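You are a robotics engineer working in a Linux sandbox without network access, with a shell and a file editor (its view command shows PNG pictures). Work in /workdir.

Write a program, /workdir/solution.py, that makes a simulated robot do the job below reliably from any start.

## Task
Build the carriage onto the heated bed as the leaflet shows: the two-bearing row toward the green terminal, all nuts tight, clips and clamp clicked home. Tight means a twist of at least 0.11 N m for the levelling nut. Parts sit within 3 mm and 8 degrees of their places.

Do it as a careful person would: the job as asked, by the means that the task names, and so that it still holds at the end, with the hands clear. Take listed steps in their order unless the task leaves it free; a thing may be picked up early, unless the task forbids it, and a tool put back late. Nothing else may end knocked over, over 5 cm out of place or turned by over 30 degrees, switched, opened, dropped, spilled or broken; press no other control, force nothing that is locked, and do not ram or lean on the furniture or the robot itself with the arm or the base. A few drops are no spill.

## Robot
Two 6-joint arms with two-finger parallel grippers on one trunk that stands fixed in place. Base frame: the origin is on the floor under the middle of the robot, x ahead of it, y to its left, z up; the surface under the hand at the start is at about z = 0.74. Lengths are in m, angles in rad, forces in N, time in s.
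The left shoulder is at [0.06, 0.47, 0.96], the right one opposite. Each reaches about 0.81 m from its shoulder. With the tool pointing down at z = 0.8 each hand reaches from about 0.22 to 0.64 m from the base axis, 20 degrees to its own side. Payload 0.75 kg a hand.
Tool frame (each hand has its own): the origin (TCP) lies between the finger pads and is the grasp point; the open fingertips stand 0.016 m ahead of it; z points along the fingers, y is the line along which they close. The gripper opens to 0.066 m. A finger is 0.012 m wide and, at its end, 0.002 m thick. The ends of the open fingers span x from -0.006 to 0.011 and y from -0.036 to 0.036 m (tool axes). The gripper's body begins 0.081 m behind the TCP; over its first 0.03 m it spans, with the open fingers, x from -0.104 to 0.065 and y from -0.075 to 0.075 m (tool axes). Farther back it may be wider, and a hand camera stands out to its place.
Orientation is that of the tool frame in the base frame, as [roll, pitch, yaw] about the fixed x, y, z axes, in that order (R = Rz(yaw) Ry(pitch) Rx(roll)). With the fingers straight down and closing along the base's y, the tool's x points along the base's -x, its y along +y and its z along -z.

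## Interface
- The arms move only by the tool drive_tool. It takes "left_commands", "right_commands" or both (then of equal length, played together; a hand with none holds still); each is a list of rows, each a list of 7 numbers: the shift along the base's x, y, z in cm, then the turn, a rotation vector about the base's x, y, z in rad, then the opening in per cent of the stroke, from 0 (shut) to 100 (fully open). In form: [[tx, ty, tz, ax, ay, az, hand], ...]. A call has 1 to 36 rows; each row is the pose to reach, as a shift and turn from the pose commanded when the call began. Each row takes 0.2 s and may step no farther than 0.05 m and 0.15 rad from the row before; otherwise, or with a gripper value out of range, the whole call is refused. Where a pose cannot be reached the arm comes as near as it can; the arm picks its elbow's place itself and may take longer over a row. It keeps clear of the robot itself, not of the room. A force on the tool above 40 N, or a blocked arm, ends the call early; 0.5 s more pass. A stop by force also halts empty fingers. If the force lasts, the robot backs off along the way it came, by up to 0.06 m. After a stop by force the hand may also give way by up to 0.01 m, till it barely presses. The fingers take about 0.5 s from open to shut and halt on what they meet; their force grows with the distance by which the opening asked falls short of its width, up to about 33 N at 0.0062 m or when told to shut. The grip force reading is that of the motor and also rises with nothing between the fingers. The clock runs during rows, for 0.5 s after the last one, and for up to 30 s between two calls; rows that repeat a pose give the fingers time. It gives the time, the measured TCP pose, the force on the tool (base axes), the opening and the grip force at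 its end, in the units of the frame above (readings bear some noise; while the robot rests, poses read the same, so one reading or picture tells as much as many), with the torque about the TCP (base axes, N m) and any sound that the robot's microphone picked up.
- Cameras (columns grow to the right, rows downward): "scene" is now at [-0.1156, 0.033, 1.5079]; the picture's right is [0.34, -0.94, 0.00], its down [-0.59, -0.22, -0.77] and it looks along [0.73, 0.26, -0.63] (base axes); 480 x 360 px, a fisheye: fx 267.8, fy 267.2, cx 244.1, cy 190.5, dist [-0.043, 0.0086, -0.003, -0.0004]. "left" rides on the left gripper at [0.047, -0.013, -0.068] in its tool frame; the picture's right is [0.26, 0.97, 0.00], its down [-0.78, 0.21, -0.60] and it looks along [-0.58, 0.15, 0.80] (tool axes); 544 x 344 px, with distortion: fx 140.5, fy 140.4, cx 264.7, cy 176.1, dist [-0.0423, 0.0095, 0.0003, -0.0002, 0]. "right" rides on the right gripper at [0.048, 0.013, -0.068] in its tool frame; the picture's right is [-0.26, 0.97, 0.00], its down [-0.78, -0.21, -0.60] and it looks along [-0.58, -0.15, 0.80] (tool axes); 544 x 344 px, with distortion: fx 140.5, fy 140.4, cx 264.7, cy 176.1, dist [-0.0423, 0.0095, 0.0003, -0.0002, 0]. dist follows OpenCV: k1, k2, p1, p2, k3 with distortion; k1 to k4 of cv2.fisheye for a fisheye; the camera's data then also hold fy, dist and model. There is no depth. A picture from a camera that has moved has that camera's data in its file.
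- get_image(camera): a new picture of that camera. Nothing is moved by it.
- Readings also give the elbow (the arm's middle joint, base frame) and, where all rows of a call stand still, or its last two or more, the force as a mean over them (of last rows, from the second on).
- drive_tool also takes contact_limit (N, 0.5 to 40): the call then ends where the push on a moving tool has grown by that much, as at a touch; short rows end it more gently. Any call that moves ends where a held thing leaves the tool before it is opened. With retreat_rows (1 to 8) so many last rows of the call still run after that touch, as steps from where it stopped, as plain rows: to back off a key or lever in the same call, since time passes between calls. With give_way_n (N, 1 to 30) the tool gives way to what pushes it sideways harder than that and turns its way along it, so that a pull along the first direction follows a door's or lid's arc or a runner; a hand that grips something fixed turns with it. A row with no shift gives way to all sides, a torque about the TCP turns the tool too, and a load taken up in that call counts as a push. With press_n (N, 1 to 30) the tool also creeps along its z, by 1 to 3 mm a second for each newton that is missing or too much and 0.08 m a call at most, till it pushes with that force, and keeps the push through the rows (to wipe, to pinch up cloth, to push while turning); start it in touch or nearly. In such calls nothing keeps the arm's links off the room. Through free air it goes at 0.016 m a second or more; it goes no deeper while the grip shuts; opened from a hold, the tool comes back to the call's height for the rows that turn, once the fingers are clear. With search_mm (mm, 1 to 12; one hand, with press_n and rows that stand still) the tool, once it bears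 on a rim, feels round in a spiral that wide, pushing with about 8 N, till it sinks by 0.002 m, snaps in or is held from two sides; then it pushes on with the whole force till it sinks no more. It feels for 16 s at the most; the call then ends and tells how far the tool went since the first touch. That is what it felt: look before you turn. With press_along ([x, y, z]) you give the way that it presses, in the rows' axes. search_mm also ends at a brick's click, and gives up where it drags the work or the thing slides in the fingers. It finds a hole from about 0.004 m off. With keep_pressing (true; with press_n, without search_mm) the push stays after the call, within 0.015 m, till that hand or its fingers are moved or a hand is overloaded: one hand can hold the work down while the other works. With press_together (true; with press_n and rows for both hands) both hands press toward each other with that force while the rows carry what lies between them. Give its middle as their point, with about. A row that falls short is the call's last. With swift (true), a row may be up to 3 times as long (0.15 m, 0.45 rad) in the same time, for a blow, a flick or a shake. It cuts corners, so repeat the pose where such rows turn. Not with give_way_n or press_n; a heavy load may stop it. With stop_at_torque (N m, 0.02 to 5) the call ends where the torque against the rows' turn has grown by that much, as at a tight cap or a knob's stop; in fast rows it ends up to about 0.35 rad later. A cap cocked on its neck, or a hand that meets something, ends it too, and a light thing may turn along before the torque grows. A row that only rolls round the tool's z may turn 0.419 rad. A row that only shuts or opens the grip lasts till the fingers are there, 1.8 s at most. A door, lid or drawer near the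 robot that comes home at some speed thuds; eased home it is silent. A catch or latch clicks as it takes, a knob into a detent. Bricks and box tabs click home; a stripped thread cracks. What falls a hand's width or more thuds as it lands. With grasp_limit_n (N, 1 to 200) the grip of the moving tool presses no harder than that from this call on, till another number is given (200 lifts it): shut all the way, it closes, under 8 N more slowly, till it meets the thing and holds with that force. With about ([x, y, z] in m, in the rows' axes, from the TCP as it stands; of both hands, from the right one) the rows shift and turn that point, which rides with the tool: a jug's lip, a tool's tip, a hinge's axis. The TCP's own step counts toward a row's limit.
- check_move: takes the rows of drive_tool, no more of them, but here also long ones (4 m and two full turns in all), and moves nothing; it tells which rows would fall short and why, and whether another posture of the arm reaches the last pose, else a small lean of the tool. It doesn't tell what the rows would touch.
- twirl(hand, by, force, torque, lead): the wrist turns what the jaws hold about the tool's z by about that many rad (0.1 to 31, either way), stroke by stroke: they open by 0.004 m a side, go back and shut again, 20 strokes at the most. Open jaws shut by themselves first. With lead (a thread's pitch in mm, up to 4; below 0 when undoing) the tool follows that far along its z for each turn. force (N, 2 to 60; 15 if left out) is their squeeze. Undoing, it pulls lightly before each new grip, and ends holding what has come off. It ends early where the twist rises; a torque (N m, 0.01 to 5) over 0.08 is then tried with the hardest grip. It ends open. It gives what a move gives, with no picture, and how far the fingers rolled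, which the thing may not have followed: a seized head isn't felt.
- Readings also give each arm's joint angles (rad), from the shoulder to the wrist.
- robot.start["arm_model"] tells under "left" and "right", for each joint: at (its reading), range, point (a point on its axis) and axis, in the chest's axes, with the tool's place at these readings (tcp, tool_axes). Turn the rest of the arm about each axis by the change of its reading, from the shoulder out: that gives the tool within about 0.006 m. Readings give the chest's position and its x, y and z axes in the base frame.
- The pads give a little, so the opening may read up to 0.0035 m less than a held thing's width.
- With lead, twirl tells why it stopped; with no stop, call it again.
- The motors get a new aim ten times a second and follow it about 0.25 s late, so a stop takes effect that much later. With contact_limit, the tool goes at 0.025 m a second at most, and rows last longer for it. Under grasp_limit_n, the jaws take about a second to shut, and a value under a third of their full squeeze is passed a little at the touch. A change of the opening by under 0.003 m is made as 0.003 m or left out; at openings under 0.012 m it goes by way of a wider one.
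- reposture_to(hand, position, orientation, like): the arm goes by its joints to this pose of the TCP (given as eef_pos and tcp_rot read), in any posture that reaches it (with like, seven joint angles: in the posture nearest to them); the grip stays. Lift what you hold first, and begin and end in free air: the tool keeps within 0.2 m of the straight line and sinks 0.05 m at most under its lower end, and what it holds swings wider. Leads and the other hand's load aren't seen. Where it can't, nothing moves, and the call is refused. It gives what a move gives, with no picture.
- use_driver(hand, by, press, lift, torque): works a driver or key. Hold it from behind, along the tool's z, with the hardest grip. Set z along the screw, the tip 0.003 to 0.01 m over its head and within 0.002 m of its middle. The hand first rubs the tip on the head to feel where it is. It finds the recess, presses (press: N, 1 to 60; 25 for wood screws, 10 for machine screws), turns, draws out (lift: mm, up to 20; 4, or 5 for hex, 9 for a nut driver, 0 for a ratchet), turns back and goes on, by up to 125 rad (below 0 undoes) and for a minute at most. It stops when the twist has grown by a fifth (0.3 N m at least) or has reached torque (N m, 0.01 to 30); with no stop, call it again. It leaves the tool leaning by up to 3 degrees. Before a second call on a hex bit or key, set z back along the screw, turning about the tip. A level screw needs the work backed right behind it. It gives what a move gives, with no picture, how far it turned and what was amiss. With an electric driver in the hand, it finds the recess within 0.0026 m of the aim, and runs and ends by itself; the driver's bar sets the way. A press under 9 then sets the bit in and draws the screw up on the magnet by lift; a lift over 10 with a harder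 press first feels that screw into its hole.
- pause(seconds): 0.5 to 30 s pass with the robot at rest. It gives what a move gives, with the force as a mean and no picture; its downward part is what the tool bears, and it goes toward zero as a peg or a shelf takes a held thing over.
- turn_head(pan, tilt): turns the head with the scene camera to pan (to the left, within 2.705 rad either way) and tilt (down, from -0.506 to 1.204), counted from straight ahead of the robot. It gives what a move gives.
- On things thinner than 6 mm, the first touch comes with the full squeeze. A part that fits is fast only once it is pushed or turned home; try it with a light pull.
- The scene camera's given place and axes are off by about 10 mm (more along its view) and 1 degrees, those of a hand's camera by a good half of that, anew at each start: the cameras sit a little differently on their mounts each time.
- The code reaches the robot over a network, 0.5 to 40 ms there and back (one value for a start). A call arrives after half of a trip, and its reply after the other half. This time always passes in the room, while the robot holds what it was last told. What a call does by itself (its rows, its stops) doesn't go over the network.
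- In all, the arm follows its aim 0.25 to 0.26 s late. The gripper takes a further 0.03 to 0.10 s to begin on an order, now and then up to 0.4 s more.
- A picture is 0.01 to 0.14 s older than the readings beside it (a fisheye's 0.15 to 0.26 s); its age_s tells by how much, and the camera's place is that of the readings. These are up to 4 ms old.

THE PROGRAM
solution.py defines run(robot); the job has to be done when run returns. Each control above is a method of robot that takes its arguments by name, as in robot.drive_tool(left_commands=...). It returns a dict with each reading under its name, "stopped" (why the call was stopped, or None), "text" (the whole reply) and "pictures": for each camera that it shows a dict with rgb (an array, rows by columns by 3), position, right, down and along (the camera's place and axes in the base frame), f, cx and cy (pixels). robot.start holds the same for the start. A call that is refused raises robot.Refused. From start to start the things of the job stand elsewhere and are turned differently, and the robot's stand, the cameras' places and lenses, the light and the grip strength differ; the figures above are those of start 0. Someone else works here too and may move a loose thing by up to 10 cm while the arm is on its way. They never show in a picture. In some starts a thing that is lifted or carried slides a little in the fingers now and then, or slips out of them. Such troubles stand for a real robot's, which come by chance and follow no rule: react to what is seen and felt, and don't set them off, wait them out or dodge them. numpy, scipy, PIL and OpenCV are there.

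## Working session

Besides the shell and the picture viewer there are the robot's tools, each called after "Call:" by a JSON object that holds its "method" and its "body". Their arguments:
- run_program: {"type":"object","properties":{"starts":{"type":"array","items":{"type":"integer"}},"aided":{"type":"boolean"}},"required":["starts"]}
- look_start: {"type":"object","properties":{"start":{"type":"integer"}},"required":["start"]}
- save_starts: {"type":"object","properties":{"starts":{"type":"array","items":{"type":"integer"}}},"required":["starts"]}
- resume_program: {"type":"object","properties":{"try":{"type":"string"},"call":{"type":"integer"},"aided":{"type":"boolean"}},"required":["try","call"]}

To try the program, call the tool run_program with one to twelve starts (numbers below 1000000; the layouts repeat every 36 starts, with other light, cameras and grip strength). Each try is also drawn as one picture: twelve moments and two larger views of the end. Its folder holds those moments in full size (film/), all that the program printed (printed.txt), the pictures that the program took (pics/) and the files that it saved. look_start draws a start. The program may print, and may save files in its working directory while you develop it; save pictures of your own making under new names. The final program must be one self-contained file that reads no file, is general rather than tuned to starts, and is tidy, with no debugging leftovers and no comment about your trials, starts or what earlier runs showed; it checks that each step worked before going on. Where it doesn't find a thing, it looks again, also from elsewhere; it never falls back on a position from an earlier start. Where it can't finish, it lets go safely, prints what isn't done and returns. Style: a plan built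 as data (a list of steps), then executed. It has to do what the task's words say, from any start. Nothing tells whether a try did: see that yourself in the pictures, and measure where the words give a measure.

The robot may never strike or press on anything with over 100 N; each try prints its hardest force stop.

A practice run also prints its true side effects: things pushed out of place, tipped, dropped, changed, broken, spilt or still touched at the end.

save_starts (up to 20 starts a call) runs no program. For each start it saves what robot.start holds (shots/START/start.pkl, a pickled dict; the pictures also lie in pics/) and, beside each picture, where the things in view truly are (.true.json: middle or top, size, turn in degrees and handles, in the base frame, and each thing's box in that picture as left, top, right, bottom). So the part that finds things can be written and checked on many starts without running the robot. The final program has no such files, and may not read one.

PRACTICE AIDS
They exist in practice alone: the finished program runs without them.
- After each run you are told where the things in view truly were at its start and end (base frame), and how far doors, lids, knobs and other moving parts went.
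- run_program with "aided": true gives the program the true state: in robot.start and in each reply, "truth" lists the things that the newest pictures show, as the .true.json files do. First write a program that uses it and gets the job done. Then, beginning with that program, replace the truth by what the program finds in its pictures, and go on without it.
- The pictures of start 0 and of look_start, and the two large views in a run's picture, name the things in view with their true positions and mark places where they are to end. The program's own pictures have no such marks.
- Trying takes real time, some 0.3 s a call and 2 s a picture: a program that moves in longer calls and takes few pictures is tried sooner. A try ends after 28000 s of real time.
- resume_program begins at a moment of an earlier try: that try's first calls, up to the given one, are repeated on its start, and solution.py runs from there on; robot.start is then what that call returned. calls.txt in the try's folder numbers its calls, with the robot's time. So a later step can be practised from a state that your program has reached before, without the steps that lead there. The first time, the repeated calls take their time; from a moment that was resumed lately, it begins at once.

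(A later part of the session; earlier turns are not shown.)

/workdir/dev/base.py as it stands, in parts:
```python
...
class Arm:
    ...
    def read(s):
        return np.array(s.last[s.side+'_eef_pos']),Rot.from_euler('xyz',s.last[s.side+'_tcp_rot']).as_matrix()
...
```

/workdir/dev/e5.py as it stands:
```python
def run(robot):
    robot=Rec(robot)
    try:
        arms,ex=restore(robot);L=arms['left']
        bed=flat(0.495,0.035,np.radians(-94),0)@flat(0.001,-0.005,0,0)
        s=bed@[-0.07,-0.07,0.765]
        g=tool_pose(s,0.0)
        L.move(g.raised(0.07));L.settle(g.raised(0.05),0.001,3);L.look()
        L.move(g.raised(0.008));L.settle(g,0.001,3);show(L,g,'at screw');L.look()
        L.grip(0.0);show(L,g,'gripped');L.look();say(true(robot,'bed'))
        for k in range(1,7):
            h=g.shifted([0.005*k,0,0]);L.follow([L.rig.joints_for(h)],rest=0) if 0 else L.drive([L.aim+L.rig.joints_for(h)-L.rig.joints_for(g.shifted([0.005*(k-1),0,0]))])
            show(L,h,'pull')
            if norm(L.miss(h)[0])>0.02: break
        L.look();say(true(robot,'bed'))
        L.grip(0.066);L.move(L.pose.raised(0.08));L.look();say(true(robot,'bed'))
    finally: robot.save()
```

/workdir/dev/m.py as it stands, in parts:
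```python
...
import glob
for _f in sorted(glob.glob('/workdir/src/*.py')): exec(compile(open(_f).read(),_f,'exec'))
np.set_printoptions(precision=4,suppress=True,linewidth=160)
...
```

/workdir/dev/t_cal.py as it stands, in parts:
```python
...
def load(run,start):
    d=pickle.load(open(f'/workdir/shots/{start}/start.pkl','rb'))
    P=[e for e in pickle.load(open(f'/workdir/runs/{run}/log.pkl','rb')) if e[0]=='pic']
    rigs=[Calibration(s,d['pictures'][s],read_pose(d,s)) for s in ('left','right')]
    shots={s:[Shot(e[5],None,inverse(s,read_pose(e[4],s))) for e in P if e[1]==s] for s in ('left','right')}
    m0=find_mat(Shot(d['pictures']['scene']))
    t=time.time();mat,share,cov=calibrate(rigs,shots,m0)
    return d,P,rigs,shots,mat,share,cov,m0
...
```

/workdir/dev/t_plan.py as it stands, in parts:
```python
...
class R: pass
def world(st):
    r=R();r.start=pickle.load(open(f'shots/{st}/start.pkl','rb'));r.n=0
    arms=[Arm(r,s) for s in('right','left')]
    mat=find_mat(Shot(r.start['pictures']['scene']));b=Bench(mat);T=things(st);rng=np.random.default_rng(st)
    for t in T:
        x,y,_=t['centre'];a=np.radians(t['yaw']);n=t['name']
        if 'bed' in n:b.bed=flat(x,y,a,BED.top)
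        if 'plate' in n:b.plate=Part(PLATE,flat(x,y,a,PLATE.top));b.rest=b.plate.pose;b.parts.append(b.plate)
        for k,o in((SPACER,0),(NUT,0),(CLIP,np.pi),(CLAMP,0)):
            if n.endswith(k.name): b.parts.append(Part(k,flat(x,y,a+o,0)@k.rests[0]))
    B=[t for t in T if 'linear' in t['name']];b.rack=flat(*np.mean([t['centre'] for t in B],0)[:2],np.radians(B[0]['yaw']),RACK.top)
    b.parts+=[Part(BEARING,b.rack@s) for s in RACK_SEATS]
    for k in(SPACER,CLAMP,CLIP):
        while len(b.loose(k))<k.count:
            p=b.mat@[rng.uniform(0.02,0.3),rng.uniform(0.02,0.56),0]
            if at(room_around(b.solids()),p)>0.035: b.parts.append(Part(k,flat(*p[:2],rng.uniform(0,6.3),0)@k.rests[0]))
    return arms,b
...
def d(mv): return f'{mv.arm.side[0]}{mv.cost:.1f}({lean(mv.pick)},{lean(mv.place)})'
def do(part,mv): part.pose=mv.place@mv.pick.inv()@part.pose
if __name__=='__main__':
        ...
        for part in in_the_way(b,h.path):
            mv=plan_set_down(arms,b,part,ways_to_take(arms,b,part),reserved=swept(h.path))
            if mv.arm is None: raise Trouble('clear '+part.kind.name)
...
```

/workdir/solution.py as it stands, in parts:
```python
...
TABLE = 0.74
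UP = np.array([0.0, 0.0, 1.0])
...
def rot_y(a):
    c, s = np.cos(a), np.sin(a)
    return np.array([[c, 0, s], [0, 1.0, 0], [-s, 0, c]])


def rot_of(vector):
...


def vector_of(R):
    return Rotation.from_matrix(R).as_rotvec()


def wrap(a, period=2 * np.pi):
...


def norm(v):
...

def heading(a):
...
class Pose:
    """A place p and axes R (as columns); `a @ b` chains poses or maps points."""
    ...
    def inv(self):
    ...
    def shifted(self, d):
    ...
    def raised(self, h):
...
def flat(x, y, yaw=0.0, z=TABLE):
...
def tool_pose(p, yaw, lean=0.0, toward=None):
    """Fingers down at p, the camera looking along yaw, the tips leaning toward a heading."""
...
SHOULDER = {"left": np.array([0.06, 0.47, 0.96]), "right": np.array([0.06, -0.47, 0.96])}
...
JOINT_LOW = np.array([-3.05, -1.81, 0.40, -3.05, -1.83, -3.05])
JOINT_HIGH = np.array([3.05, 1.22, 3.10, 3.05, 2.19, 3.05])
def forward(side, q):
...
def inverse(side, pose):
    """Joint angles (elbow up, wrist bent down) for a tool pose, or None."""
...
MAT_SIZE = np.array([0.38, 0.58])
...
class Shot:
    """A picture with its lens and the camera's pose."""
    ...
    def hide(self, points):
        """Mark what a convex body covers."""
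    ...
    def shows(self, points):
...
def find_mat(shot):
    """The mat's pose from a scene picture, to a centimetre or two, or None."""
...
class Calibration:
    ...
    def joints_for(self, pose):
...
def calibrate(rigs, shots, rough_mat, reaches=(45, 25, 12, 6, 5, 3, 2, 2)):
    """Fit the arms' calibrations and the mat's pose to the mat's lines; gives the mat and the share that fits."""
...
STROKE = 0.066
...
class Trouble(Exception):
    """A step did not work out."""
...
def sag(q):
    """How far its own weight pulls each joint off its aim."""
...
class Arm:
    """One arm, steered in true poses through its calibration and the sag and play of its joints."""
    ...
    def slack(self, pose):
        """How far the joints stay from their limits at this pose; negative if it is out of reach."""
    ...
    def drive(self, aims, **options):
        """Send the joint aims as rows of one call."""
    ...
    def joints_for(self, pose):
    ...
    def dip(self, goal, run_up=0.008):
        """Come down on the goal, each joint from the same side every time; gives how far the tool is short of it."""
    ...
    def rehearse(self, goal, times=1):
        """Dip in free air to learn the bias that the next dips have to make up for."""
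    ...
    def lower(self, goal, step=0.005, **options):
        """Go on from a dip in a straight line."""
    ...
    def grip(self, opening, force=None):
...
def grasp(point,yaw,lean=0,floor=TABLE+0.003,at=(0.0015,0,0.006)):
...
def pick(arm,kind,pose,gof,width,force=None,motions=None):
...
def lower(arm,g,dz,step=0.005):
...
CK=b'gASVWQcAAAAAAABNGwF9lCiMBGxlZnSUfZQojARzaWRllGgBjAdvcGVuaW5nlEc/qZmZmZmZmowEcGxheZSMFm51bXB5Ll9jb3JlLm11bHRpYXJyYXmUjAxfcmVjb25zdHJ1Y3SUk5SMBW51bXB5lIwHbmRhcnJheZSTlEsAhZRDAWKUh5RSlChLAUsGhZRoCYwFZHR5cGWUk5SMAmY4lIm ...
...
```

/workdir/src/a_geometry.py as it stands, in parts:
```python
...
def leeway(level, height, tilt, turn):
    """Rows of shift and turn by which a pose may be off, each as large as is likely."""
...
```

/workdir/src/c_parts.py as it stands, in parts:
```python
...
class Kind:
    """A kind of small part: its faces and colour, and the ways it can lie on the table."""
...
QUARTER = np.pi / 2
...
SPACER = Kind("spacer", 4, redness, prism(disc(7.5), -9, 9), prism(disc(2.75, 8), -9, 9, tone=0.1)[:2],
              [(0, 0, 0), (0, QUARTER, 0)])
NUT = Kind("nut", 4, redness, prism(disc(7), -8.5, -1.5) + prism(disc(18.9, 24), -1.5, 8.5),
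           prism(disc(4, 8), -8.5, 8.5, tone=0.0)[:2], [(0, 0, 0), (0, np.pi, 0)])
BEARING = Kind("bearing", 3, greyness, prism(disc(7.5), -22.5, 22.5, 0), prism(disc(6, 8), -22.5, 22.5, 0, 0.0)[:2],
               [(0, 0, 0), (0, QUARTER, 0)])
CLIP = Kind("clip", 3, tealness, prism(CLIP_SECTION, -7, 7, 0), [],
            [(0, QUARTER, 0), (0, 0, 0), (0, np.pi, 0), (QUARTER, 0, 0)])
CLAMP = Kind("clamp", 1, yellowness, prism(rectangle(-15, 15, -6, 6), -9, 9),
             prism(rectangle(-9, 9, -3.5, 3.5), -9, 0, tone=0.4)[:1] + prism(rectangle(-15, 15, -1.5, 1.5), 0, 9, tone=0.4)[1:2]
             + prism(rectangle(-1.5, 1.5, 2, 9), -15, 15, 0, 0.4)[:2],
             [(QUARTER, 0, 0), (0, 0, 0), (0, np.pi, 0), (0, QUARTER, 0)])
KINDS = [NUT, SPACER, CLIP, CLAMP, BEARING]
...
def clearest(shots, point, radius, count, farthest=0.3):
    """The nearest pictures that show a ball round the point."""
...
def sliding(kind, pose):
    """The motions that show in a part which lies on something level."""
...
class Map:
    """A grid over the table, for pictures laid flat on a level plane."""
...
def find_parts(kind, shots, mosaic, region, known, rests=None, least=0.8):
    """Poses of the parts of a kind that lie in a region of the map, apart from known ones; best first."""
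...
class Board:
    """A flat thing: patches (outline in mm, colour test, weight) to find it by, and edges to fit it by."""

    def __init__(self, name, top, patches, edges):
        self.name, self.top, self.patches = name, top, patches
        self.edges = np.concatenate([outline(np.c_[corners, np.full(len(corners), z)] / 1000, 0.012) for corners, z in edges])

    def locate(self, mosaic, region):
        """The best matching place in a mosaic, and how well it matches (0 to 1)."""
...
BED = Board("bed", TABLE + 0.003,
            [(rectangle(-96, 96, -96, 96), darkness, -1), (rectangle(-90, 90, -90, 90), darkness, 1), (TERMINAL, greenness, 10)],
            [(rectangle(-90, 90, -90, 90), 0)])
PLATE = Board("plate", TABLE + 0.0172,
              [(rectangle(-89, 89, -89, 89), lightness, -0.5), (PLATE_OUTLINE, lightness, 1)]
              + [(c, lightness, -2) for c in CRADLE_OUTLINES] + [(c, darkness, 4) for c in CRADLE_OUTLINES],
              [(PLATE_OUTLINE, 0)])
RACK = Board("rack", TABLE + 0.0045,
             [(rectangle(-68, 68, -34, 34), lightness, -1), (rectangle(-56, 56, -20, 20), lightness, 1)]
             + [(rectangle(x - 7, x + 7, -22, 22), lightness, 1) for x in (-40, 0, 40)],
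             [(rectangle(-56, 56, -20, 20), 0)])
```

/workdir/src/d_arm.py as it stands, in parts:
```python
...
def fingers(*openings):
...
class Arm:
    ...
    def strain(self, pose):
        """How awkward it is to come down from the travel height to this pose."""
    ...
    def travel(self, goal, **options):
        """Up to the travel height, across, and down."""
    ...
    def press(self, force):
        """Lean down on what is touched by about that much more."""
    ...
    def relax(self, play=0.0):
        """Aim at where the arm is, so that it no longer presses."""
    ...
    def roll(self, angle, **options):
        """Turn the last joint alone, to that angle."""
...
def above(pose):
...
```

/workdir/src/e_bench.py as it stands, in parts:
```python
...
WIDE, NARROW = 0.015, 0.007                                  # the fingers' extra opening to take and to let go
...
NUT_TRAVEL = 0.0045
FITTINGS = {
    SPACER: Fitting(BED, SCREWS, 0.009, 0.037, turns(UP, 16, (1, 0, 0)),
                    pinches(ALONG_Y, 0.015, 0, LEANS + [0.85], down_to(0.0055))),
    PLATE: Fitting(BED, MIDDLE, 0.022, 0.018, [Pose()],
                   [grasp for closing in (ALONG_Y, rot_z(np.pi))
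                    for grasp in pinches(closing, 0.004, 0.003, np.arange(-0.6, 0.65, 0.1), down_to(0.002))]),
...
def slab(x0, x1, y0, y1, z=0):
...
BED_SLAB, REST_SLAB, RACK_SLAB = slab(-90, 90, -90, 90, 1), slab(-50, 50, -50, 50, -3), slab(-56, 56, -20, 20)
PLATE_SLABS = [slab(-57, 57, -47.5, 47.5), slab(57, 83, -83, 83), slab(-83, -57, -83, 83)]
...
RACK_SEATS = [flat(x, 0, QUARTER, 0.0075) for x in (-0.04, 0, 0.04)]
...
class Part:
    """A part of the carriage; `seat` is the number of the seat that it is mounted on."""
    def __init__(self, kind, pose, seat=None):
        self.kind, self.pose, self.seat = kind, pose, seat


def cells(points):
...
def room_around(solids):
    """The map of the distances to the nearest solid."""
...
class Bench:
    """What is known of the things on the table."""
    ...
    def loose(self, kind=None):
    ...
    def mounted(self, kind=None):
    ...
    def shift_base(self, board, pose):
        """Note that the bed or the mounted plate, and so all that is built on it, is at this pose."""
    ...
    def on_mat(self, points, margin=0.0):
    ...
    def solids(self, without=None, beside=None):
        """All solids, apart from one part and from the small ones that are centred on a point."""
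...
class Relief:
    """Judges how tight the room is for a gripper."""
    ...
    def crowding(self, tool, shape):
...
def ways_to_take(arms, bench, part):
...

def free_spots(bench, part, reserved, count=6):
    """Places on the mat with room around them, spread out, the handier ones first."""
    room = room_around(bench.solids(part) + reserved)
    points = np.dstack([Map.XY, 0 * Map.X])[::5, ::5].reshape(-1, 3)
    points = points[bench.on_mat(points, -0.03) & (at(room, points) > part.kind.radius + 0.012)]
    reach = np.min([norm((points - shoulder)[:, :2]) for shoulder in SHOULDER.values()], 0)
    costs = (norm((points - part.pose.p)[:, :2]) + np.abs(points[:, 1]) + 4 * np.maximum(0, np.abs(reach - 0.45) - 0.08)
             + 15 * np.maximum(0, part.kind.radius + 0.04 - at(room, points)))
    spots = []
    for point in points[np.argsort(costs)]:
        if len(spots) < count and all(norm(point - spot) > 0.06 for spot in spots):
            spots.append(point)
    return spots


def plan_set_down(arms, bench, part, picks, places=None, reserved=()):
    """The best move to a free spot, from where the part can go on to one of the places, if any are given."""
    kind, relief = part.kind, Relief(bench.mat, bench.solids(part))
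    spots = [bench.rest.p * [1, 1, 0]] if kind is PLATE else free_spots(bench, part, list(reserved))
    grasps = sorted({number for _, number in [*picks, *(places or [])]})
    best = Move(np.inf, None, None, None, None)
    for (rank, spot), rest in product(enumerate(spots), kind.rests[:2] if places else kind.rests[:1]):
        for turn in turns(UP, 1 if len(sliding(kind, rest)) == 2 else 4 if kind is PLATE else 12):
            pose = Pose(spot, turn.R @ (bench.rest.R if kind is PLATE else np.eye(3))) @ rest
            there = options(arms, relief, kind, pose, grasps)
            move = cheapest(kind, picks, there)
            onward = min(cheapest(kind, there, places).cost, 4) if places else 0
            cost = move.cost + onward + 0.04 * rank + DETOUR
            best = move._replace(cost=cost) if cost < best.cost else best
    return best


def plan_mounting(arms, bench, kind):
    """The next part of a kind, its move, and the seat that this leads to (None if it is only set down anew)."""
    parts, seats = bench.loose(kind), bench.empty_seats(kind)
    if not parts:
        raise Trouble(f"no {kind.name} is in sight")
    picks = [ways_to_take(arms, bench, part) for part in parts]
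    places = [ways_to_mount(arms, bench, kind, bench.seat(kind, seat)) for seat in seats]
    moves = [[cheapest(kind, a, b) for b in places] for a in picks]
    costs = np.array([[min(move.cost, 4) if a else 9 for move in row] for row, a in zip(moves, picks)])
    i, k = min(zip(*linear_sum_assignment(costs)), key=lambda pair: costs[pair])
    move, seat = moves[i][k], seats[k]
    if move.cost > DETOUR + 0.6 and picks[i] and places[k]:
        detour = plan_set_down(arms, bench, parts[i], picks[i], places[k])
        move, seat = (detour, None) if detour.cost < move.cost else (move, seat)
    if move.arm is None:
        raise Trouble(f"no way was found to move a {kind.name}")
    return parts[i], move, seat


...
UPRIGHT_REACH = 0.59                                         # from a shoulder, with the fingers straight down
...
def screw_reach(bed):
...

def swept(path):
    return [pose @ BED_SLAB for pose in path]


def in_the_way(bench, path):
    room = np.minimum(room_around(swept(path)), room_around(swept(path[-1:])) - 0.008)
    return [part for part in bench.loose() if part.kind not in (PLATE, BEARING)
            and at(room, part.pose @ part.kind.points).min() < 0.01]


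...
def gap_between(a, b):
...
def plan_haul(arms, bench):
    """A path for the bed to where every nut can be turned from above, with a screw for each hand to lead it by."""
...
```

```bash
cd /workdir; python3 - <<'E'
p='src/e_bench.py';s=open(p).read()
s=s.replace('''        self.kind, self.pose, self.seat = kind, pose, seat
''','''        self.kind, self.pose, self.seat = kind, pose, seat
        self.moves, self.inspected, self.tight = 0, False, False
''')
s=s.replace('''        move, seat = (detour, None) if detour.cost < move.cost else (move, seat)''','''        move, seat = (detour, None) if detour.cost + 0.3 * parts[i].moves < move.cost else (move, seat)''')
open(p,'w').write(s)
p='src/c_parts.py';s=open(p).read()
s=s.replace("    def __init__(self, name, top, patches, edges):\n        self.name, self.top, self.patches = name, top, patches","    def __init__(self, name, top, patches, edges):\n        self.name, self.top, self.patches, self.count = name, top, patches, 1")
open(p,'w').write(s)
E
cat > src/f_job.py <<'E'
# ---------------------------------------------------------------- the work

# For the left arm, mirrored for the right: x, y, z, the camera's heading, the lean and its heading.
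VIEWS = [(0.36, 0.3, 0.87, 0.8, 0, 0), (0.38, 0.2, 0.86, 0, 0, 0), (0.40, 0.2, 0.86, 0, -0.4, 0),
         (0.40, 0.15, 0.86, 1.5, 0.4, 1.5), (0.40, 0.15, 0.86, 1.5, 0.5, -1.5), (0.38, 0.05, 0.86, 1.3, 0, 0),
         (0.38, 0.05, 0.86, 0, 0, 0), (0.5, 0, 0.86, 0.6, 0.55, -0.8), (0.5, 0, 0.86, -0.8, 0.55, -0.8),
         (0.56, 0.05, 0.86, -2, 0.6, -0.7), (0.45, 0.2, 0.86, -3, 0, 0), (0.38, 0.2, 0.86, -1.5, 0, 0)]
SEEK = [np.zeros(3)] + [radius * heading(2 * np.pi * k / count + QUARTER) for radius, count in ((0.0013, 6), (0.0026, 12))
                        for k in np.arange(count).reshape(2, -1).T.ravel()]
NUT_HEIGHT, NUT_OPENING, NUT_FORCE, NUT_STROKE, NUT_TWIST = 0.0415, 0.052, 12, 2.85, 0.22
GRID = np.dstack([Map.XY, 0 * Map.X + TABLE])


class Job:
    def __init__(self, robot):
        self.robot, self.bench = robot, None
        self.arms = [Arm(robot, side) for side in ("right", "left")]

    # ------------------------------------------------------------ looking

    def park(self, arm):
        rest = tool_pose((0.25, 0.38 * arm.sign, 0.99), 0)
        if norm(arm.pose.p - rest.p) > 0.03:
            arm.travel(rest)

    def use(self, arm):
        self.park(self.arms[self.arms[0] is arm])
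        return arm

    def look(self, arm):
        return arm.look(self.bench.mat)

    def tour(self, arm, mat):
        """Pictures of the arm's half of the table."""
        low, high = mat.p[1] + 0.03, mat.p[1] + MAT_SIZE[1] - 0.03
        poses = [tool_pose((x, np.clip(arm.sign * y, low, high), z), arm.sign * yaw, lean, arm.sign * toward)
                 for x, y, z, yaw, lean, toward in VIEWS]
        for x, inset, yaw in ((0.3, 0.15, -0.2), (0.31, 0.03, 0), (0.18, 0.03, 0.3), (0.05, 0.03, 0)):
            point = mat @ [x, MAT_SIZE[1] / 2 + arm.sign * (MAT_SIZE[1] / 2 - inset), 0.125]
            leaning = (tool_pose(point, arm.sign * yaw, lean, arm.outward(point)) for lean in (0, 0.2, 0.4, 0.6))
            poses += [pose for pose in leaning if arm.slack(pose) > 0.2][:1]
        self.use(arm).opening, shots = STROKE, []
        for pose in poses:
            arm.travel(pose, rest=1)
            shots.append(arm.look(mat))
        self.park(arm)
        return shots

    def get_ready(self):
        """Find the mat, gauge the arms on its lines and take stock."""
        for arm in self.arms:
            self.park(arm)
        for pan, tilt in ((0, 0.9), (0.3, 0.8), (-0.3, 0.8)):
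            self.robot.turn_head(pan=pan, tilt=tilt)
            mat = find_mat(Shot(self.robot.get_image(camera="scene")["pictures"]["scene"]))
            if mat:
                break
        else:
            raise Trouble("the mat is not in sight")
        shots = {arm.side: self.tour(arm, mat) for arm in self.arms}
        mat, share = calibrate([arm.rig for arm in self.arms], shots, mat)
        say("mat", mat.p, mat.yaw, share)  #D
        if share < 0.6:
            raise Trouble("the arms could not be gauged on the mat")
        self.bench = Bench(mat)
        self.robot.keep("survey", shots)  #D
        self.take_stock(sum(shots.values(), []))

    def find_board(self, board, shots, last, tops):
        """A board's pose: where it was last, or else wherever it shows."""
        if last:
            pose, share = board.fit(shots, last, leeway(0.005, 0, 0, 0.05))
            say("board again", board.name, mm(pose.p - last.p), round(share, 2))  #D
            if share > 0.45:
                return pose
        for top in tops:
            guess, match = board.locate(Map.mosaic(shots, top)[0], self.bench.on_mat(GRID, 0.02))
            if guess:
                pose, share = board.fit(shots, flat(*guess.p[:2], guess.yaw, top), leeway(0.01, 0, 0, 0.1))
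                say("board", board.name, mm(pose.p), np.degrees(pose.yaw).round(1), round(match, 2), round(share, 2))  #D
                if share > 0.3:
                    return pose
        raise Trouble(f"the {board.name} is not in sight")

    def take_stock(self, shots):
        """Find the bed, the plate, the rack and all loose parts."""
        bench = self.bench
        if bench.mounted(PLATE):
            bench.shift_base(PLATE, self.find_board(PLATE, shots, bench.plate.pose, [bench.plate.pose.p[2]]))
        else:
            bed = self.find_board(BED, shots, bench.bed, [BED.top])
            bench.bed = bench.bed or bed
            bench.shift_base(BED, bed)
            bench.plate = Part(PLATE, self.find_board(PLATE, shots, bench.plate and bench.plate.pose, [PLATE.top]))
            bench.rest = bench.rest or bench.plate.pose
        bench.rack = self.find_board(RACK, shots, bench.rack, [RACK.top])
        bench.parts = bench.mounted() + ([] if bench.mounted(PLATE) else [bench.plate])
        region = bench.on_mat(GRID, 0.045) | bench.on_mat(GRID - bench.mat.R[:, 0] * 0.07, 0.04)
        mosaic = Map.mosaic(shots, TABLE + 0.01)[0]
        for kind in KINDS:
            wanted = kind.count - len(bench.mounted(kind))
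            known = [(part.pose.p, part.kind.radius + 0.005) for part in bench.parts if part.kind.colour is kind.colour]
            found = []
            if kind is BEARING:
                found = [kind.fit(clearest(shots, pose.p, 0.015, 4), pose, leeway(0.002, 0, 0, 0))
                         for pose in (bench.rack @ seat for seat in RACK_SEATS)]
                found = sorted(found, key=lambda t: -t[1])
            else:
                for rests in (kind.rests[:1], kind.rests):
                    if wanted and sum(fit > 0.9 for _, fit in found) < wanted:
                        found = find_parts(kind, shots, mosaic, region, known, rests)
            say("stock", kind.name, wanted, [(round(f, 2), *mm(p.p)[:2], self.robot.off(kind, p.p)) for p, f in found])  #D
            bench.parts += [Part(kind, pose) for pose, _ in found[:wanted]]

    def inspect(self, part):
        """Tell the clamp's socket from its slot by close looks at both."""
        relief, shots = Relief(self.bench.mat, self.bench.solids()), []
        along = np.arctan2(part.pose.R[1, 2], part.pose.R[0, 2])
        for yaw in (along, along + np.pi):
            poses = [tool_pose(part.pose.p + 0.03 * UP, yaw + aside, lean) @ Pose(-TIP)
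                     for aside in (0, 0.5, -0.5) for lean in (0.7, 0.5, 0.25, 0, -0.3, -0.6)]
            cost, arm, pose = min(((arm.strain(pose) + relief.crowding(pose, fingers(0.05)) + 0.05 * (i % 6) + 0.2 * (i > 5), arm, pose)
                                   for arm in self.arms for i, pose in enumerate(poses)), key=lambda option: option[0])
            if cost < np.inf:
                self.use(arm).opening = 0.05
                arm.travel(pose, rest=1)
                shots.append(self.look(arm))
        ways = [part.pose, part.pose @ Pose(R=rot_y(np.pi))]
        fits = [[CLAMP.fit([shot], pose, sliding(CLAMP, pose))[1] for shot in shots] for pose in ways]
        say("inspect", np.round(fits, 4).tolist(), [self.robot.askew(CLAMP, pose) for pose in ways])  #D
        if np.max(fits, initial=0) < 0.8:
            raise Trouble("the clamp is no longer where it was")
        part.pose, part.inspected = ways[np.argmin(np.log(1.001 - np.array(fits)).sum(1))], True

    def check_hold(self, arm, shot):
        """See where the part sits in the fingers."""
        kind, tool = arm.load.kind, arm.pose
        motions = np.array([np.r_[0.003 * np.cross(tool.R[:, 1], UP), 0, 0, 0], np.r_[0.002 * tool.R[:, 1], 0, 0, 0],
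                            np.r_[0.0012 * UP, 0, 0, 0]])
        pose, fit = kind.fit([shot], tool @ arm.hold, leeway(0.002, 0.001, 0.02, 0.02) if kind is PLATE else motions)
        say(f"  [{self.robot.n}] hold", kind.name, round(fit, 2), mm(pose.p - (tool @ arm.hold).p), "w", arm.width, self.robot.off(kind, pose.p))  #D
        if arm.width < 0.002 or fit < 0.4 and kind is not BEARING:
            raise Trouble(f"the {kind.name} is not in the fingers as it should be")
        if kind is not BEARING:
            arm.hold = tool.inv() @ pose
        shot.hide(pose @ kind.points)

    def check_base(self, board, shots):
        """See where the bed or the mounted plate is."""
        bench = self.bench
        for shot, part in product(shots, bench.mounted()):
            for points in [part.kind.points] if part.kind is not PLATE else PLATE_SLABS if board is BED else []:
                shot.hide(part.pose @ points)
        last = bench.bed if board is BED else bench.plate.pose
        pose, share = board.fit(shots, last, leeway(0.003, 0, 0, 0.02), (6, 4, 3, 2))
        say(f"  [{self.robot.n}] base", board.name, round(share, 2), mm(pose.p - last.p), np.degrees(wrap(pose.yaw - last.yaw)).round(2), self.robot.off(board, pose.p))  #D
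        if share < 0.35:
            raise Trouble(f"the {board.name} is no longer where it was")
        if board is BED:
            bench.bed = pose
        else:
            bench.plate.pose = pose

    # ------------------------------------------------------------ taking and setting down

    def take(self, part, move):
        arm, kind, hold = self.use(move.arm), part.kind, move.pick.inv() @ part.pose
        say(f"[{self.robot.n}] take", kind.name, arm.side, mm(part.pose.p), round(move.cost, 2), "leans", lean_of(move.pick), lean_of(move.place))  #D
        arm.opening = move.grasp.opening
        arm.travel(move.pick.raised(0.06))
        arm.rehearse(move.pick.raised(0.045))
        shot = self.look(arm)
        pose, fit = kind.fit([shot], part.pose, leeway(0.004, 0, 0, 0.03) if kind is PLATE else sliding(kind, part.pose))
        say(f"  [{self.robot.n}] hover", round(fit, 2), mm(pose.p - part.pose.p), self.robot.off(kind, pose.p))  #D
        if kind is BEARING and norm(self.bench.rack.p - part.pose.p) < 0.05:
            rack, fit = RACK.fit([shot], self.bench.rack, leeway(0.003, 0, 0, 0.03), (6, 4, 3, 2))
            pose = min((rack @ seat for seat in RACK_SEATS), key=lambda seat: norm(seat.p - part.pose.p))
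            say("    rack", round(fit, 2), mm(pose.p - part.pose.p), self.robot.off(kind, pose.p))  #D
        if fit < (0.4 if kind in (PLATE, BEARING) else 0.8):
            raise Trouble(f"a {kind.name} is no longer where it was")
        part.pose, goal = pose, pose @ hold.inv()
        arm.dip(goal, 0.024)
        show(arm, goal, "down")  #D
        if arm.pose.p[2] > goal.p[2] + 0.004:
            raise Trouble(f"the fingers did not get down beside a {kind.name}")
        if abs(arm.grip(0, FITTINGS[kind].force) - move.grasp.width) > 0.004:
            show(arm, goal, "bad grip")  #D
            raise Trouble(f"the grip on a {kind.name} failed")
        x, _, z = arm.pose.inv() @ pose.p
        arm.load, arm.hold = part, Pose((x, hold.p[1], z), hold.R)
        arm.move(arm.pose.raised(0.02), above(arm.pose), step=0.015)

    def let_go(self, arm):
        arm.grip(min(STROKE, arm.width + NARROW))
        arm.load = None
        arm.move(arm.pose.raised(0.012), step=0.006)

    def set_down(self, arm, pose):
        part, goal = arm.load, pose @ arm.hold.inv()
        arm.travel(goal.raised(0.03))
        arm.rehearse(goal.raised(0.012))
        arm.dip(goal, 0.008)
        show(arm, goal, "set down")  #D
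        part.pose, part.moves = pose.shifted((arm.pose.p - goal.p) * [1, 1, 0]), part.moves + 1
        self.let_go(arm)

    def shift(self, part, move):
        """Take a part and set it down elsewhere."""
        if move.arm is None:
            raise Trouble(f"no way was found to move a {part.kind.name}")
        pose = move.place @ move.pick.inv() @ part.pose
        self.take(part, move)
        self.set_down(move.arm, pose)

    # ------------------------------------------------------------ the bed

    def draw_bed(self):
        """Clear a way and draw the bed to where its nuts can be turned from above."""
        bench = self.bench
        for _ in range(3):
            if screw_reach(bench.bed).max() < UPRIGHT_REACH + 0.003:
                return
            haul, planned = plan_haul(self.arms, bench), bench.bed
            say("haul", mm(haul.path[-1].p), np.degrees(haul.path[-1].yaw).round(), [lean_of(g[0]) for g in haul.grips])  #D
            for part in in_the_way(bench, haul.path):
                picks = ways_to_take(self.arms, bench, part)
                self.shift(part, plan_set_down(self.arms, bench, part, picks, reserved=reserved(haul.path)))
            self.lead_bed(haul, planned)
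        raise Trouble("the bed did not come within reach")

    def lead_bed(self, haul, planned):
        starts = []
        for arm, tools in zip(self.arms, haul.grips):
            arm.opening = 0.02
            arm.travel(above(tools[0]).shifted([0, 0.09 * arm.sign, 0.02]))
        for arm, tools in zip(self.arms, haul.grips):
            arm.move(above(tools[0]))
            arm.rehearse(tools[0].raised(0.03))
            self.check_base(BED, [self.look(arm)])
            starts.append(self.bench.bed @ planned.inv() @ tools[0])
            arm.dip(starts[-1], 0.018)
            show(arm, starts[-1], "at screw")  #D
        for arm in self.arms:
            if not 0.0015 < arm.grip(0, 15) < 0.008:
                raise Trouble("the grip on a screw of the bed failed")
        paths = {arm: [arm.joints_for(a.toward(b, share)) + arm.bias for a, b in zip([start] + tools[1:], tools[1:]) for share in (0.5, 1)]
                 for arm, start, tools in zip(self.arms, starts, haul.grips)}
        for _ in range(2):
            aims = {arm: arm.aims(paths[arm]) for arm in self.arms}
            count = max(map(len, aims.values()))
            stopped = drive(self.robot, {arm: rows + rows[-1:] * (count - len(rows)) for arm, rows in aims.items()})
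            for arm, tools in zip(self.arms, haul.grips): show(arm, tools[-1], "hauled")  #D
            if stopped:
                raise Trouble(f"the bed did not follow: {stopped}")
            paths = {arm: [paths[arm][-1] + arm.joints_for(tools[-1]) - arm.joints] for arm, tools in zip(self.arms, haul.grips)}
        for arm in self.arms:
            arm.relax()
            arm.grip(0.016)
        self.bench.shift_base(BED, haul.path[-1])
        shots = []
        for arm in self.arms:
            arm.move(above(arm.pose), rest=1)
            shots.append(self.look(arm))
        self.bench.shift_base(BED, self.find_board(BED, shots, self.bench.bed, [BED.top]))
        for arm in self.arms:
            arm.move(arm.pose.shifted([0, 0.09 * arm.sign, 0.02]))

    # ------------------------------------------------------------ mounting

    def mount(self, kind, count):
        """Go on until that many parts of a kind are mounted."""
        bench = self.bench
        for _ in range(8):
            if len(bench.mounted(kind)) >= count:
                return
            for part in bench.loose(kind) if kind is CLAMP else []:
                if not part.inspected:
                    self.inspect(part)
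            part, move, seat = plan_mounting(self.arms, bench, kind)
            if seat is None:
                self.shift(part, move)
                continue
            way_round = bench.seat(kind, seat).inv() @ move.place @ move.pick.inv() @ part.pose
            if kind is PLATE:
                self.use(move.arm).travel(above(move.place), rest=1)
                self.check_base(BED, [self.look(move.arm)])
            self.take(part, move)
            self.insert(move.arm, seat, way_round)
        raise Trouble(f"no {kind.name} came to lie so that it could be mounted")

    def insert(self, arm, seat, way_round):
        bench, part = self.bench, arm.load
        kind, fitting = part.kind, FITTINGS[part.kind]

        def tool(height):
            return (bench.seat(kind, seat) @ way_round).raised(height) @ arm.hold.inv()

        def height():
            return (arm.pose @ arm.hold).p[2] - bench.seat(kind, seat).p[2]

        arm.travel(above(tool(fitting.rim + 0.03)), rest=1, step=0.02 if kind is PLATE else 0.03)
        shots = [self.look(arm)]
        shots[0].hide(arm.pose @ arm.hold @ kind.points)
        arm.rehearse(tool(fitting.rim + 0.008), 2)
        shots.append(self.look(arm))
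        self.check_hold(arm, shots[1])
        if kind is not PLATE:
            self.check_base(fitting.base, shots)
        arm.sounds, unloaded = "", arm.force[2]
        for offset in SEEK:
            arm.dip(tool(fitting.rim - 0.006).shifted(offset), 0.010)
            say(f"  [{self.robot.n}] tap", mm(offset)[:2], "h", mm(height()), "xy", mm(arm.pose.p - tool(0).p)[:2], "F", (arm.force[2] - unloaded).round(1), self.robot.gap(kind, seat))  #D
            if height() < fitting.rim - 0.003:
                if fitting.rim > 0.006:
                    arm.lower(tool(-0.001).shifted(offset))
                    say(f"  [{self.robot.n}] low h", mm(height()), "F", (arm.force[2] - unloaded).round(1), self.robot.gap(kind, seat))  #D
                if height() < 0.0035 and (not fitting.clicks or self.press_home(arm, unloaded)):
                    break
                arm.move(tool(fitting.rim + 0.008), step=0.006)
        else:
            raise Trouble(f"a {kind.name} did not go onto its seat")
        self.let_go(arm)
        part.pose, part.seat = bench.seat(kind, seat), seat
        arm.move(arm.pose.raised(0.035), rest=1)
        self.check_seated(part, [self.look(arm)])

    def press_home(self, arm, unloaded):
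        """Press harder step by step until the part clicks; gives whether it did."""
        for _ in range(10):
            if arm.sounds or arm.force[2] - unloaded > 28 or arm.press(4):
                break
            say(f"  [{self.robot.n}] press F", (arm.force[2] - unloaded).round(1), mm(arm.pose.p), arm.sounds)  #D
        arm.relax()
        return max(map(arm.sounds.rfind, ("snap", "click"))) > arm.sounds.rfind("pop")

    def check_seated(self, part, shots):
        kind = part.kind
        pose, fit = kind.fit(shots, part.pose, leeway(0.003, 0.001, 0, 0.02) if kind is PLATE else leeway(0.004, 0, 0, 0))
        say(f"  [{self.robot.n}] seated", kind.name, round(fit, 2), mm(pose.p - part.pose.p), self.robot.gap(kind, part.seat))  #D
        if kind is not BEARING and (fit < 0.4 or norm(pose.p - part.pose.p) > 0.004):
            part.seat = None
            raise Trouble(f"a {kind.name} does not sit on its seat")
        if kind is PLATE:
            part.pose = pose

    # ------------------------------------------------------------ tightening

    def tighten(self, seat):
        """Turn a nut down stroke by stroke, until the twist at the wrist shows that it is tight."""
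        nut = next(part for part in self.bench.mounted(NUT) if part.seat == seat)
        if nut.tight:
            return
        self.draw_bed()
        arm = self.use(min(self.arms, key=lambda arm: norm((nut.pose.p - SHOULDER[arm.side])[:2])))

        def tool():
            upright = tool_pose((*nut.pose.p[:2], self.bench.bed.p[2] + NUT_HEIGHT), 0)
            return arm.rig.tool(arm.joints_for(upright) * (1 - ROLL) - NUT_STROKE * ROLL)

        arm.opening, twists = NUT_OPENING, []
        arm.travel(tool().raised(0.04))
        arm.rehearse(tool().raised(0.024))
        for stroke in range(16):
            pose, fit = NUT.fit([self.look(arm)], nut.pose, sliding(NUT, nut.pose))
            if fit < 0.7:
                raise Trouble("a nut is no longer where it was")
            nut.pose = pose
            if norm(arm.pose.p - tool().p) > 0.0015:
                arm.dip(tool(), 0.006 if stroke else 0.018)
            arm.relax(0.3)
            show(arm, tool(), f"stroke {stroke} fit {fit:.2f}")  #D
            arm.grip(0, NUT_FORCE)
            stopped = arm.roll(NUT_STROKE, stop_at_torque=0.15)
            free = np.median(twists or [0.1])
            say(f"  [{self.robot.n}] rolled", arm.joints[5].round(2), "twist", arm.twist.round(2), "free", round(free, 2), mm(arm.pose.p - tool().p), arm.width, self.robot.gap(NUT, seat))  #D
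            twists += [] if stopped else [arm.twist]
            while stopped and arm.twist - free < NUT_TWIST and arm.aim[5] < NUT_STROKE - 0.1:
                arm.roll(arm.aim[5] + 0.15)
                say(f"  [{self.robot.n}] creep", arm.joints[5].round(2), "twist", arm.twist.round(2), self.robot.gap(NUT, seat))  #D
            lowest = self.bench.seat(NUT, seat).p[2] - NUT_TRAVEL
            nut.pose.p[2] = max(lowest, nut.pose.p[2] - (arm.joints[5] + NUT_STROKE) * 0.0007 / (2 * np.pi))
            nut.tight = arm.twist - free >= NUT_TWIST and nut.pose.p[2] < lowest + 0.0012
            arm.grip(NUT_OPENING)
            if nut.tight:
                arm.move(arm.pose.raised(0.03), step=0.01)
                return
            arm.roll(-NUT_STROKE)
        raise Trouble("a nut did not come tight")

    # ------------------------------------------------------------ finishing, and starting afresh after trouble

    def finish(self):
        """Look the carriage over and take the hands away."""
        bench, shots = self.bench, []
        for arm in self.arms:
            self.use(arm).opening = STROKE
            outward = arm.outward(bench.bed.p)
            for aside in (-0.7, 0.7):
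                arm.travel(tool_pose(bench.bed.p - 0.04 * heading(outward) + 0.08 * UP, outward + aside, 0.3, outward), rest=1)
                shots.append(self.look(arm))
            self.park(arm)
        for part in bench.mounted():
            if part.kind is not SPACER:
                self.check_seated(part, shots)

    def clear_hands(self):
        """Set down what is held, open the fingers and take the arms away."""
        for arm in self.arms:
            arm.relax()
            if arm.load and arm.width > 0.002:
                self.put_back(arm)
            elif arm.opening < arm.width or arm.opening == 0:
                self.let_go(arm)
            arm.load = None
            arm.move(above(arm.pose))
        for arm in self.arms:
            self.park(arm)

    def put_back(self, arm):
        self.set_down(arm, arm.load.pose)

    def recover(self):
        self.clear_hands()
        if self.bench:
            self.take_stock([shot for arm in self.arms for shot in self.tour(arm, self.bench.mat)])


PLAN = [("look over the table", Job.get_ready),
        ("draw the bed within reach", Job.draw_bed),
        *[(f"put on spacer {n}", Job.mount, SPACER, n) for n in (1, 2, 3, 4)],
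        ("put on the plate", Job.mount, PLATE, 1),
        *[(f"put on nut {n}", Job.mount, NUT, n) for n in (1, 2, 3, 4)],
        *[(f"tighten nut {seat + 1}", Job.tighten, seat) for seat in (0, 2, 1, 3)],
        *[(f"lay in bearing {n}", Job.mount, BEARING, n) for n in (1, 2, 3)],
        *[(f"click home clip {n}", Job.mount, CLIP, n) for n in (1, 2, 3)],
        ("click home the belt clamp", Job.mount, CLAMP, 1),
        ("check the carriage", Job.finish)]
ATTEMPTS = 4


def run(robot):
    robot = Rec(robot)  #D
    job = robot.restored() or Job(robot)  #D
    #F job = Job(robot)
    for number, (title, action, *details) in enumerate(PLAN):
        if number < robot.first: continue  #D
        robot.checkpoint(job, number, title)  #D
        if number >= robot.last: return robot.save()  #D
        for attempt in range(ATTEMPTS):
            try:
                if attempt:
                    job.recover()
                action(job, *details)
                break
            except (Trouble, robot.Refused) as trouble:
                print(f"{title}: {trouble}")
                say(f"TROUBLE [{robot.n}] {title}: {trouble}")  #D
                if robot.strict: return robot.save()  #D
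        else:
            try:
                job.clear_hands()
            except (Trouble, robot.Refused) as trouble:
                print(f"the hands could not be taken away: {trouble}")
            print("Not done:", "; ".join(step[0] for step in PLAN[number:]))
            return robot.save()  #D
            #F return
    print("The carriage is built.")
    robot.save()  #D
E
python3 - <<'E'
p='/workdir/src/e_bench.py';s=open(p).read()
s=s.replace('''def in_the_way(bench, path):
    room = np.minimum(room_around(swept(path)), room_around(swept(path[-1:])) - 0.008)
''','''def reserved(path):
    """What the bed sweeps on its path, and some room for the hands around its end."""
    return [pose @ BED_SLAB for pose in path] + [path[-1] @ slab(-98, 98, -98, 98)]


def in_the_way(bench, path):
    room = room_around(reserved(path))
''').replace('''def swept(path):
    return [pose @ BED_SLAB for pose in path]


''','')
s=s.replace("places=None, reserved=()):","places=None, keep_free=()):").replace("list(reserved)","list(keep_free)").replace("def free_spots(bench, part, reserved,","def free_spots(bench, part, keep_free,").replace("bench.solids(part) + reserved","bench.solids(part) + keep_free")
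open(p,'w').write(s)
p='/workdir/src/f_job.py';s=open(p).read()
s=s.replace("reserved=reserved(haul.path)","keep_free=reserved(haul.path)")
open(p,'w').write(s)
p='/workdir/dev/t_plan.py';s=open(p).read()
s=s.replace("reserved=swept(h.path)","keep_free=reserved(h.path)").replace("def do(part,mv): ","def do(part,mv): part.moves+=1;")
open(p,'w').write(s)
E
cat > dev/harness.py <<'E'
# ---- development harness
import pickle, time, os, io, base64, traceback
np.set_printoptions(precision=4, suppress=True, linewidth=200, legacy='1.25')
def say(*a):
    with open('say.txt','a') as f: print(*a,file=f)
def mm(v): return (np.array(v)*1000).round(1)
def lean_of(T): return round(float(np.arccos(min(1,-T.R[2,2]))*np.sign(-T.R[2,0])),2)
def show(arm,goal,tag=''):
    P=arm.pose; say(f'  [{arm.robot.n}] {tag} {arm.side[0]} miss',mm(goal.p-P.p),np.degrees(norm(vector_of(goal.R@P.R.T))).round(1),'F',arm.force,'w',arm.width)
def _make(name): return object.__new__(globals()[name])
def _tuple(name,v): return globals()[name](*v)
SINGLE=['SPACER','NUT','BEARING','CLIP','CLAMP','BED','PLATE','RACK']
CLASSES=['Pose','Arm','Job','Bench','Part','Calibration','Shot']
def freeze(o):
    class P(pickle.Pickler):
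        def persistent_id(s,x):
            if type(x).__name__=='Rec': return 'robot'
            for n in SINGLE+CLASSES+['_make']:
                if x is globals()[n]: return n
        def reducer_override(s,x):
            if type(x).__name__ in CLASSES:
                d=dict(x.__dict__)
                if type(x).__name__=='Shot':
                    d['raw']=x.raw.astype(np.uint8);d['rgb']=x.rgb.astype(np.float16);d.pop('ridges',None)
                return _make,(type(x).__name__,),d
            return NotImplemented
    b=io.BytesIO();P(b).dump(o);return b.getvalue()
def thaw(b,robot=None):
    class U(pickle.Unpickler):
        def persistent_load(s,n): return robot if n=='robot' else globals()[n]
    return U(io.BytesIO(b)).load()
NAMES={'spacer':'spacer','nut':'nut','bearing':'linear bearing','clip':'clip','clamp':'clamp','bed':'bed','plate':'plate','rack':'zzz'}
class Rec:
    def __init__(s, robot):
        s.r=robot; s.start=robot.start; s.Refused=robot.Refused; s.log=[]; s.n=0; s.truth=robot.start.get('truth') or []; s.t0=time.time()
        s.first=0; s.last=OPT.get('last',99); s.strict=OPT.get('strict',0); s.job=None; s.clock=0
    def __getattr__(s, name):
        if name.startswith('__'): raise AttributeError(name)
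        def call(**kw):
            r=getattr(s.r,name)(**kw); s.n+=1
            if r.get('truth'): s.truth=r['truth']
            s.clock=r.get('clock',s.clock)
            if name=='get_image' and s.job and s.job.bench and kw['camera']!='scene':
                arm=[a for a in s.job.arms if a.side==kw['camera']][0]
                s.log.append((s.n,kw['camera'],arm.joints,arm.width,r['pictures'][kw['camera']],r.get('truth')))
            return r
        return call
    def restored(s):
        if not CK: return None
        s.n,s.first,job=thaw(base64.b64decode(CK),s)
        for a in job.arms: a.take(s.start)
        return job
    def checkpoint(s,job,number,title):
        s.job=job; open(f'ck{number}.pkl','wb').write(freeze((s.n,number,job))); say(f'== {number} {title} call {s.n} t {s.clock:.0f} real {time.time()-s.t0:.0f}'); s.flush()
    def keep(s,name,o): open(name+'.pkl','wb').write(freeze(o))
    def flush(s):
        with open('looks.pkl','ab') as f:
            for l in s.log: pickle.dump(l,f)
        s.log=[]
    def save(s):
        s.flush(); say(f'END call {s.n} t {s.clock:.0f} real {time.time()-s.t0:.0f}')
    def near(s,name,p):
        t=[t for t in s.truth if t['name'].endswith(NAMES[name])]
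        return min(t,key=lambda t:norm(np.array(t['centre'])-p)) if t else None
    def off(s,kind,p):
        t=s.near(kind.name,p)
        return '' if not t else 'T'+str(((np.array(t['centre'])-p)*1000).round().astype(int))+(f"t{t['tilt']}" if t['tilt'] else '')
    def askew(s,kind,pose):
        t=s.near(kind.name,pose.p)
        return None if not t else round(float(np.degrees(wrap(np.arctan2(-pose.R[1,2],-pose.R[0,2])-np.radians(t['yaw']+90)))))
    def gap(s,kind,seat):
        b=s.near('bed',np.zeros(3))
        if not b: return ''
        f=FITTINGS[kind];S=flat(*b['centre'][:2],np.radians(b['yaw']),BED.top+(0.022 if f.base is PLATE else 0))@f.seats[seat]
        t=s.near(kind.name,S.p)
        return '' if not t else 'G'+str(((np.array(t['centre'])-S.p)*1000).round().astype(int))+f" t{t['tilt']} y{t['yaw']:.0f}"
E
cat > build.py <<'E'
import sys,glob,base64,re
# build.py final | build.py [ck=file] [last=N] [strict=1]
src='\n\n\n'.join(open(f).read().strip('\n') for f in sorted(glob.glob('/workdir/src/*.py')))+'\n'
if sys.argv[1:]==['final']:
    src=re.sub(r'#F ','',''.join(l for l in src.splitlines(True) if not l.rstrip().endswith('#D')))
else:
    o=dict(a.split('=') for a in sys.argv[1:]);ck=o.pop('ck',None);extra=o.pop('x',None)
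    src+='\n\nOPT=%r\nCK=%r\n'%({k:int(v) for k,v in o.items()},base64.b64encode(open(ck,'rb').read()) if ck else None)+open('/workdir/dev/harness.py').read()
    if extra: src+=open(extra).read()
open('/workdir/solution.py','w').write(src)
compile(src,'solution.py','exec')
E
cat > dev/dry.py <<'E'
"""kinematic dry run with perfect vision: catches programming errors and routes"""
import sys,os;sys.path.insert(0,'/workdir/dev')
from t_plan import *
import m
G=m.__dict__;G['OPT']={};G['CK']=None;exec(open('/workdir/dev/harness.py').read(),G)
class Fake:
    Refused=KeyError
    def __init__(s,st):
        s.start=pickle.load(open(f'/workdir/shots/{st}/start.pkl','rb'));s.rep=dict(s.start);s.rows=0
    def drive_tool(s,**kw):
        r=dict(s.rep,stopped=None,text='')
        for a in s.job.arms:
            rows=kw.get(a.side+'_commands')
            if not rows: continue
            assert 1<=len(rows)<=36;prev=np.zeros(7);s.rows+=len(rows)+2.5;P0=forward(a.side,a.aim)
            for row in np.array(rows):
                assert norm(row[:3]-prev[:3])<=5,row
                v=vector_of(rot_of(row[3:6])@rot_of(prev[3:6]).T);P=Pose(P0.p+row[:3]/100,rot_of(row[3:6])@P0.R)
                assert norm(v)<=0.15 or (norm(v)<0.419 and norm(np.cross(v,P.R[:,2]))<1e-3),v
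                prev=row;q=inverse(a.side,P);assert q is not None and (q>JOINT_LOW-0.03).all() and (q<JOINT_HIGH+0.03).all(),q
                for b in s.job.arms:
                    if b is not a and len(kw)<2 or b is not a and 'grasp_limit_n' in kw: s.gap=min(s.gap,gap_between(P,b.pose) if norm(P.p-b.pose.p)<0.35 else 1)
            q=q+sag(q)-a.play;T=forward(a.side,q);r[a.side+'_eef_pos']=T.p;r[a.side+'_tcp_rot']=Rotation.from_matrix(T.R).as_euler('xyz')
            r[a.side+'_width']=max(row[6]/100*0.066,s.w);r['heard']='snap' if a.load else ''
            r[a.side+'_ft_torque']=[0,0,0.1+0.3*('stop_at_torque' in kw and s.k%7==6)];s.k+='stop_at_torque' in kw
        s.rep=r;return r
    def turn_head(s,**k): return s.rep
    def get_image(s,camera): return s.start
for st in map(int,sys.argv[1:]):
    os.chdir('/workdir');arms,b=world(st);os.chdir('/tmp');open('say.txt','w');f=Fake(st);f.w=0.004;f.k=0;f.gap=1
    G['calibrate']=lambda *a:(b.mat,1);Kind.fit=Board.fit=lambda s,shots,pose,*a:(pose,0.99)
    def stock(s,shots): s.bench=b
    Job.take_stock=stock;Shot.balance=lambda *a:1;Shot.hide=lambda *a:1
    if not hasattr(Job,'i0'): Job.i0=Job.__init__;Job.t0=Job.take
    def init(s,r): Job.i0(s,r);f.job=s
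    def take(s,p,mv):
        f.w=mv.grasp.width;Job.t0(s,p,mv)
    def lead(s,*a): f.w=0.004;Job.l0(s,*a)
    if not hasattr(Job,'l0'): Job.l0=Job.lead_bed
    Job.__init__=init;Job.take=take;Job.lead_bed=lead;G['Rec'].keep=lambda *a:0;G['Rec'].flush=lambda *a:0;G['OPT']['strict']=1
    print(st,end=' ');run(f);print('   sim s',round(f.rows*0.2),'joint routes',open('say.txt').read().count('joint route'),'gap',round(f.gap,3),flush=True)
E
python3 dev/dry.py 0 7
```

```text
0 The carriage is built.
   sim s 978 joint routes 1 gap 0.053
7 The carriage is built.
   sim s 1048 joint routes 4 gap 0.044
```

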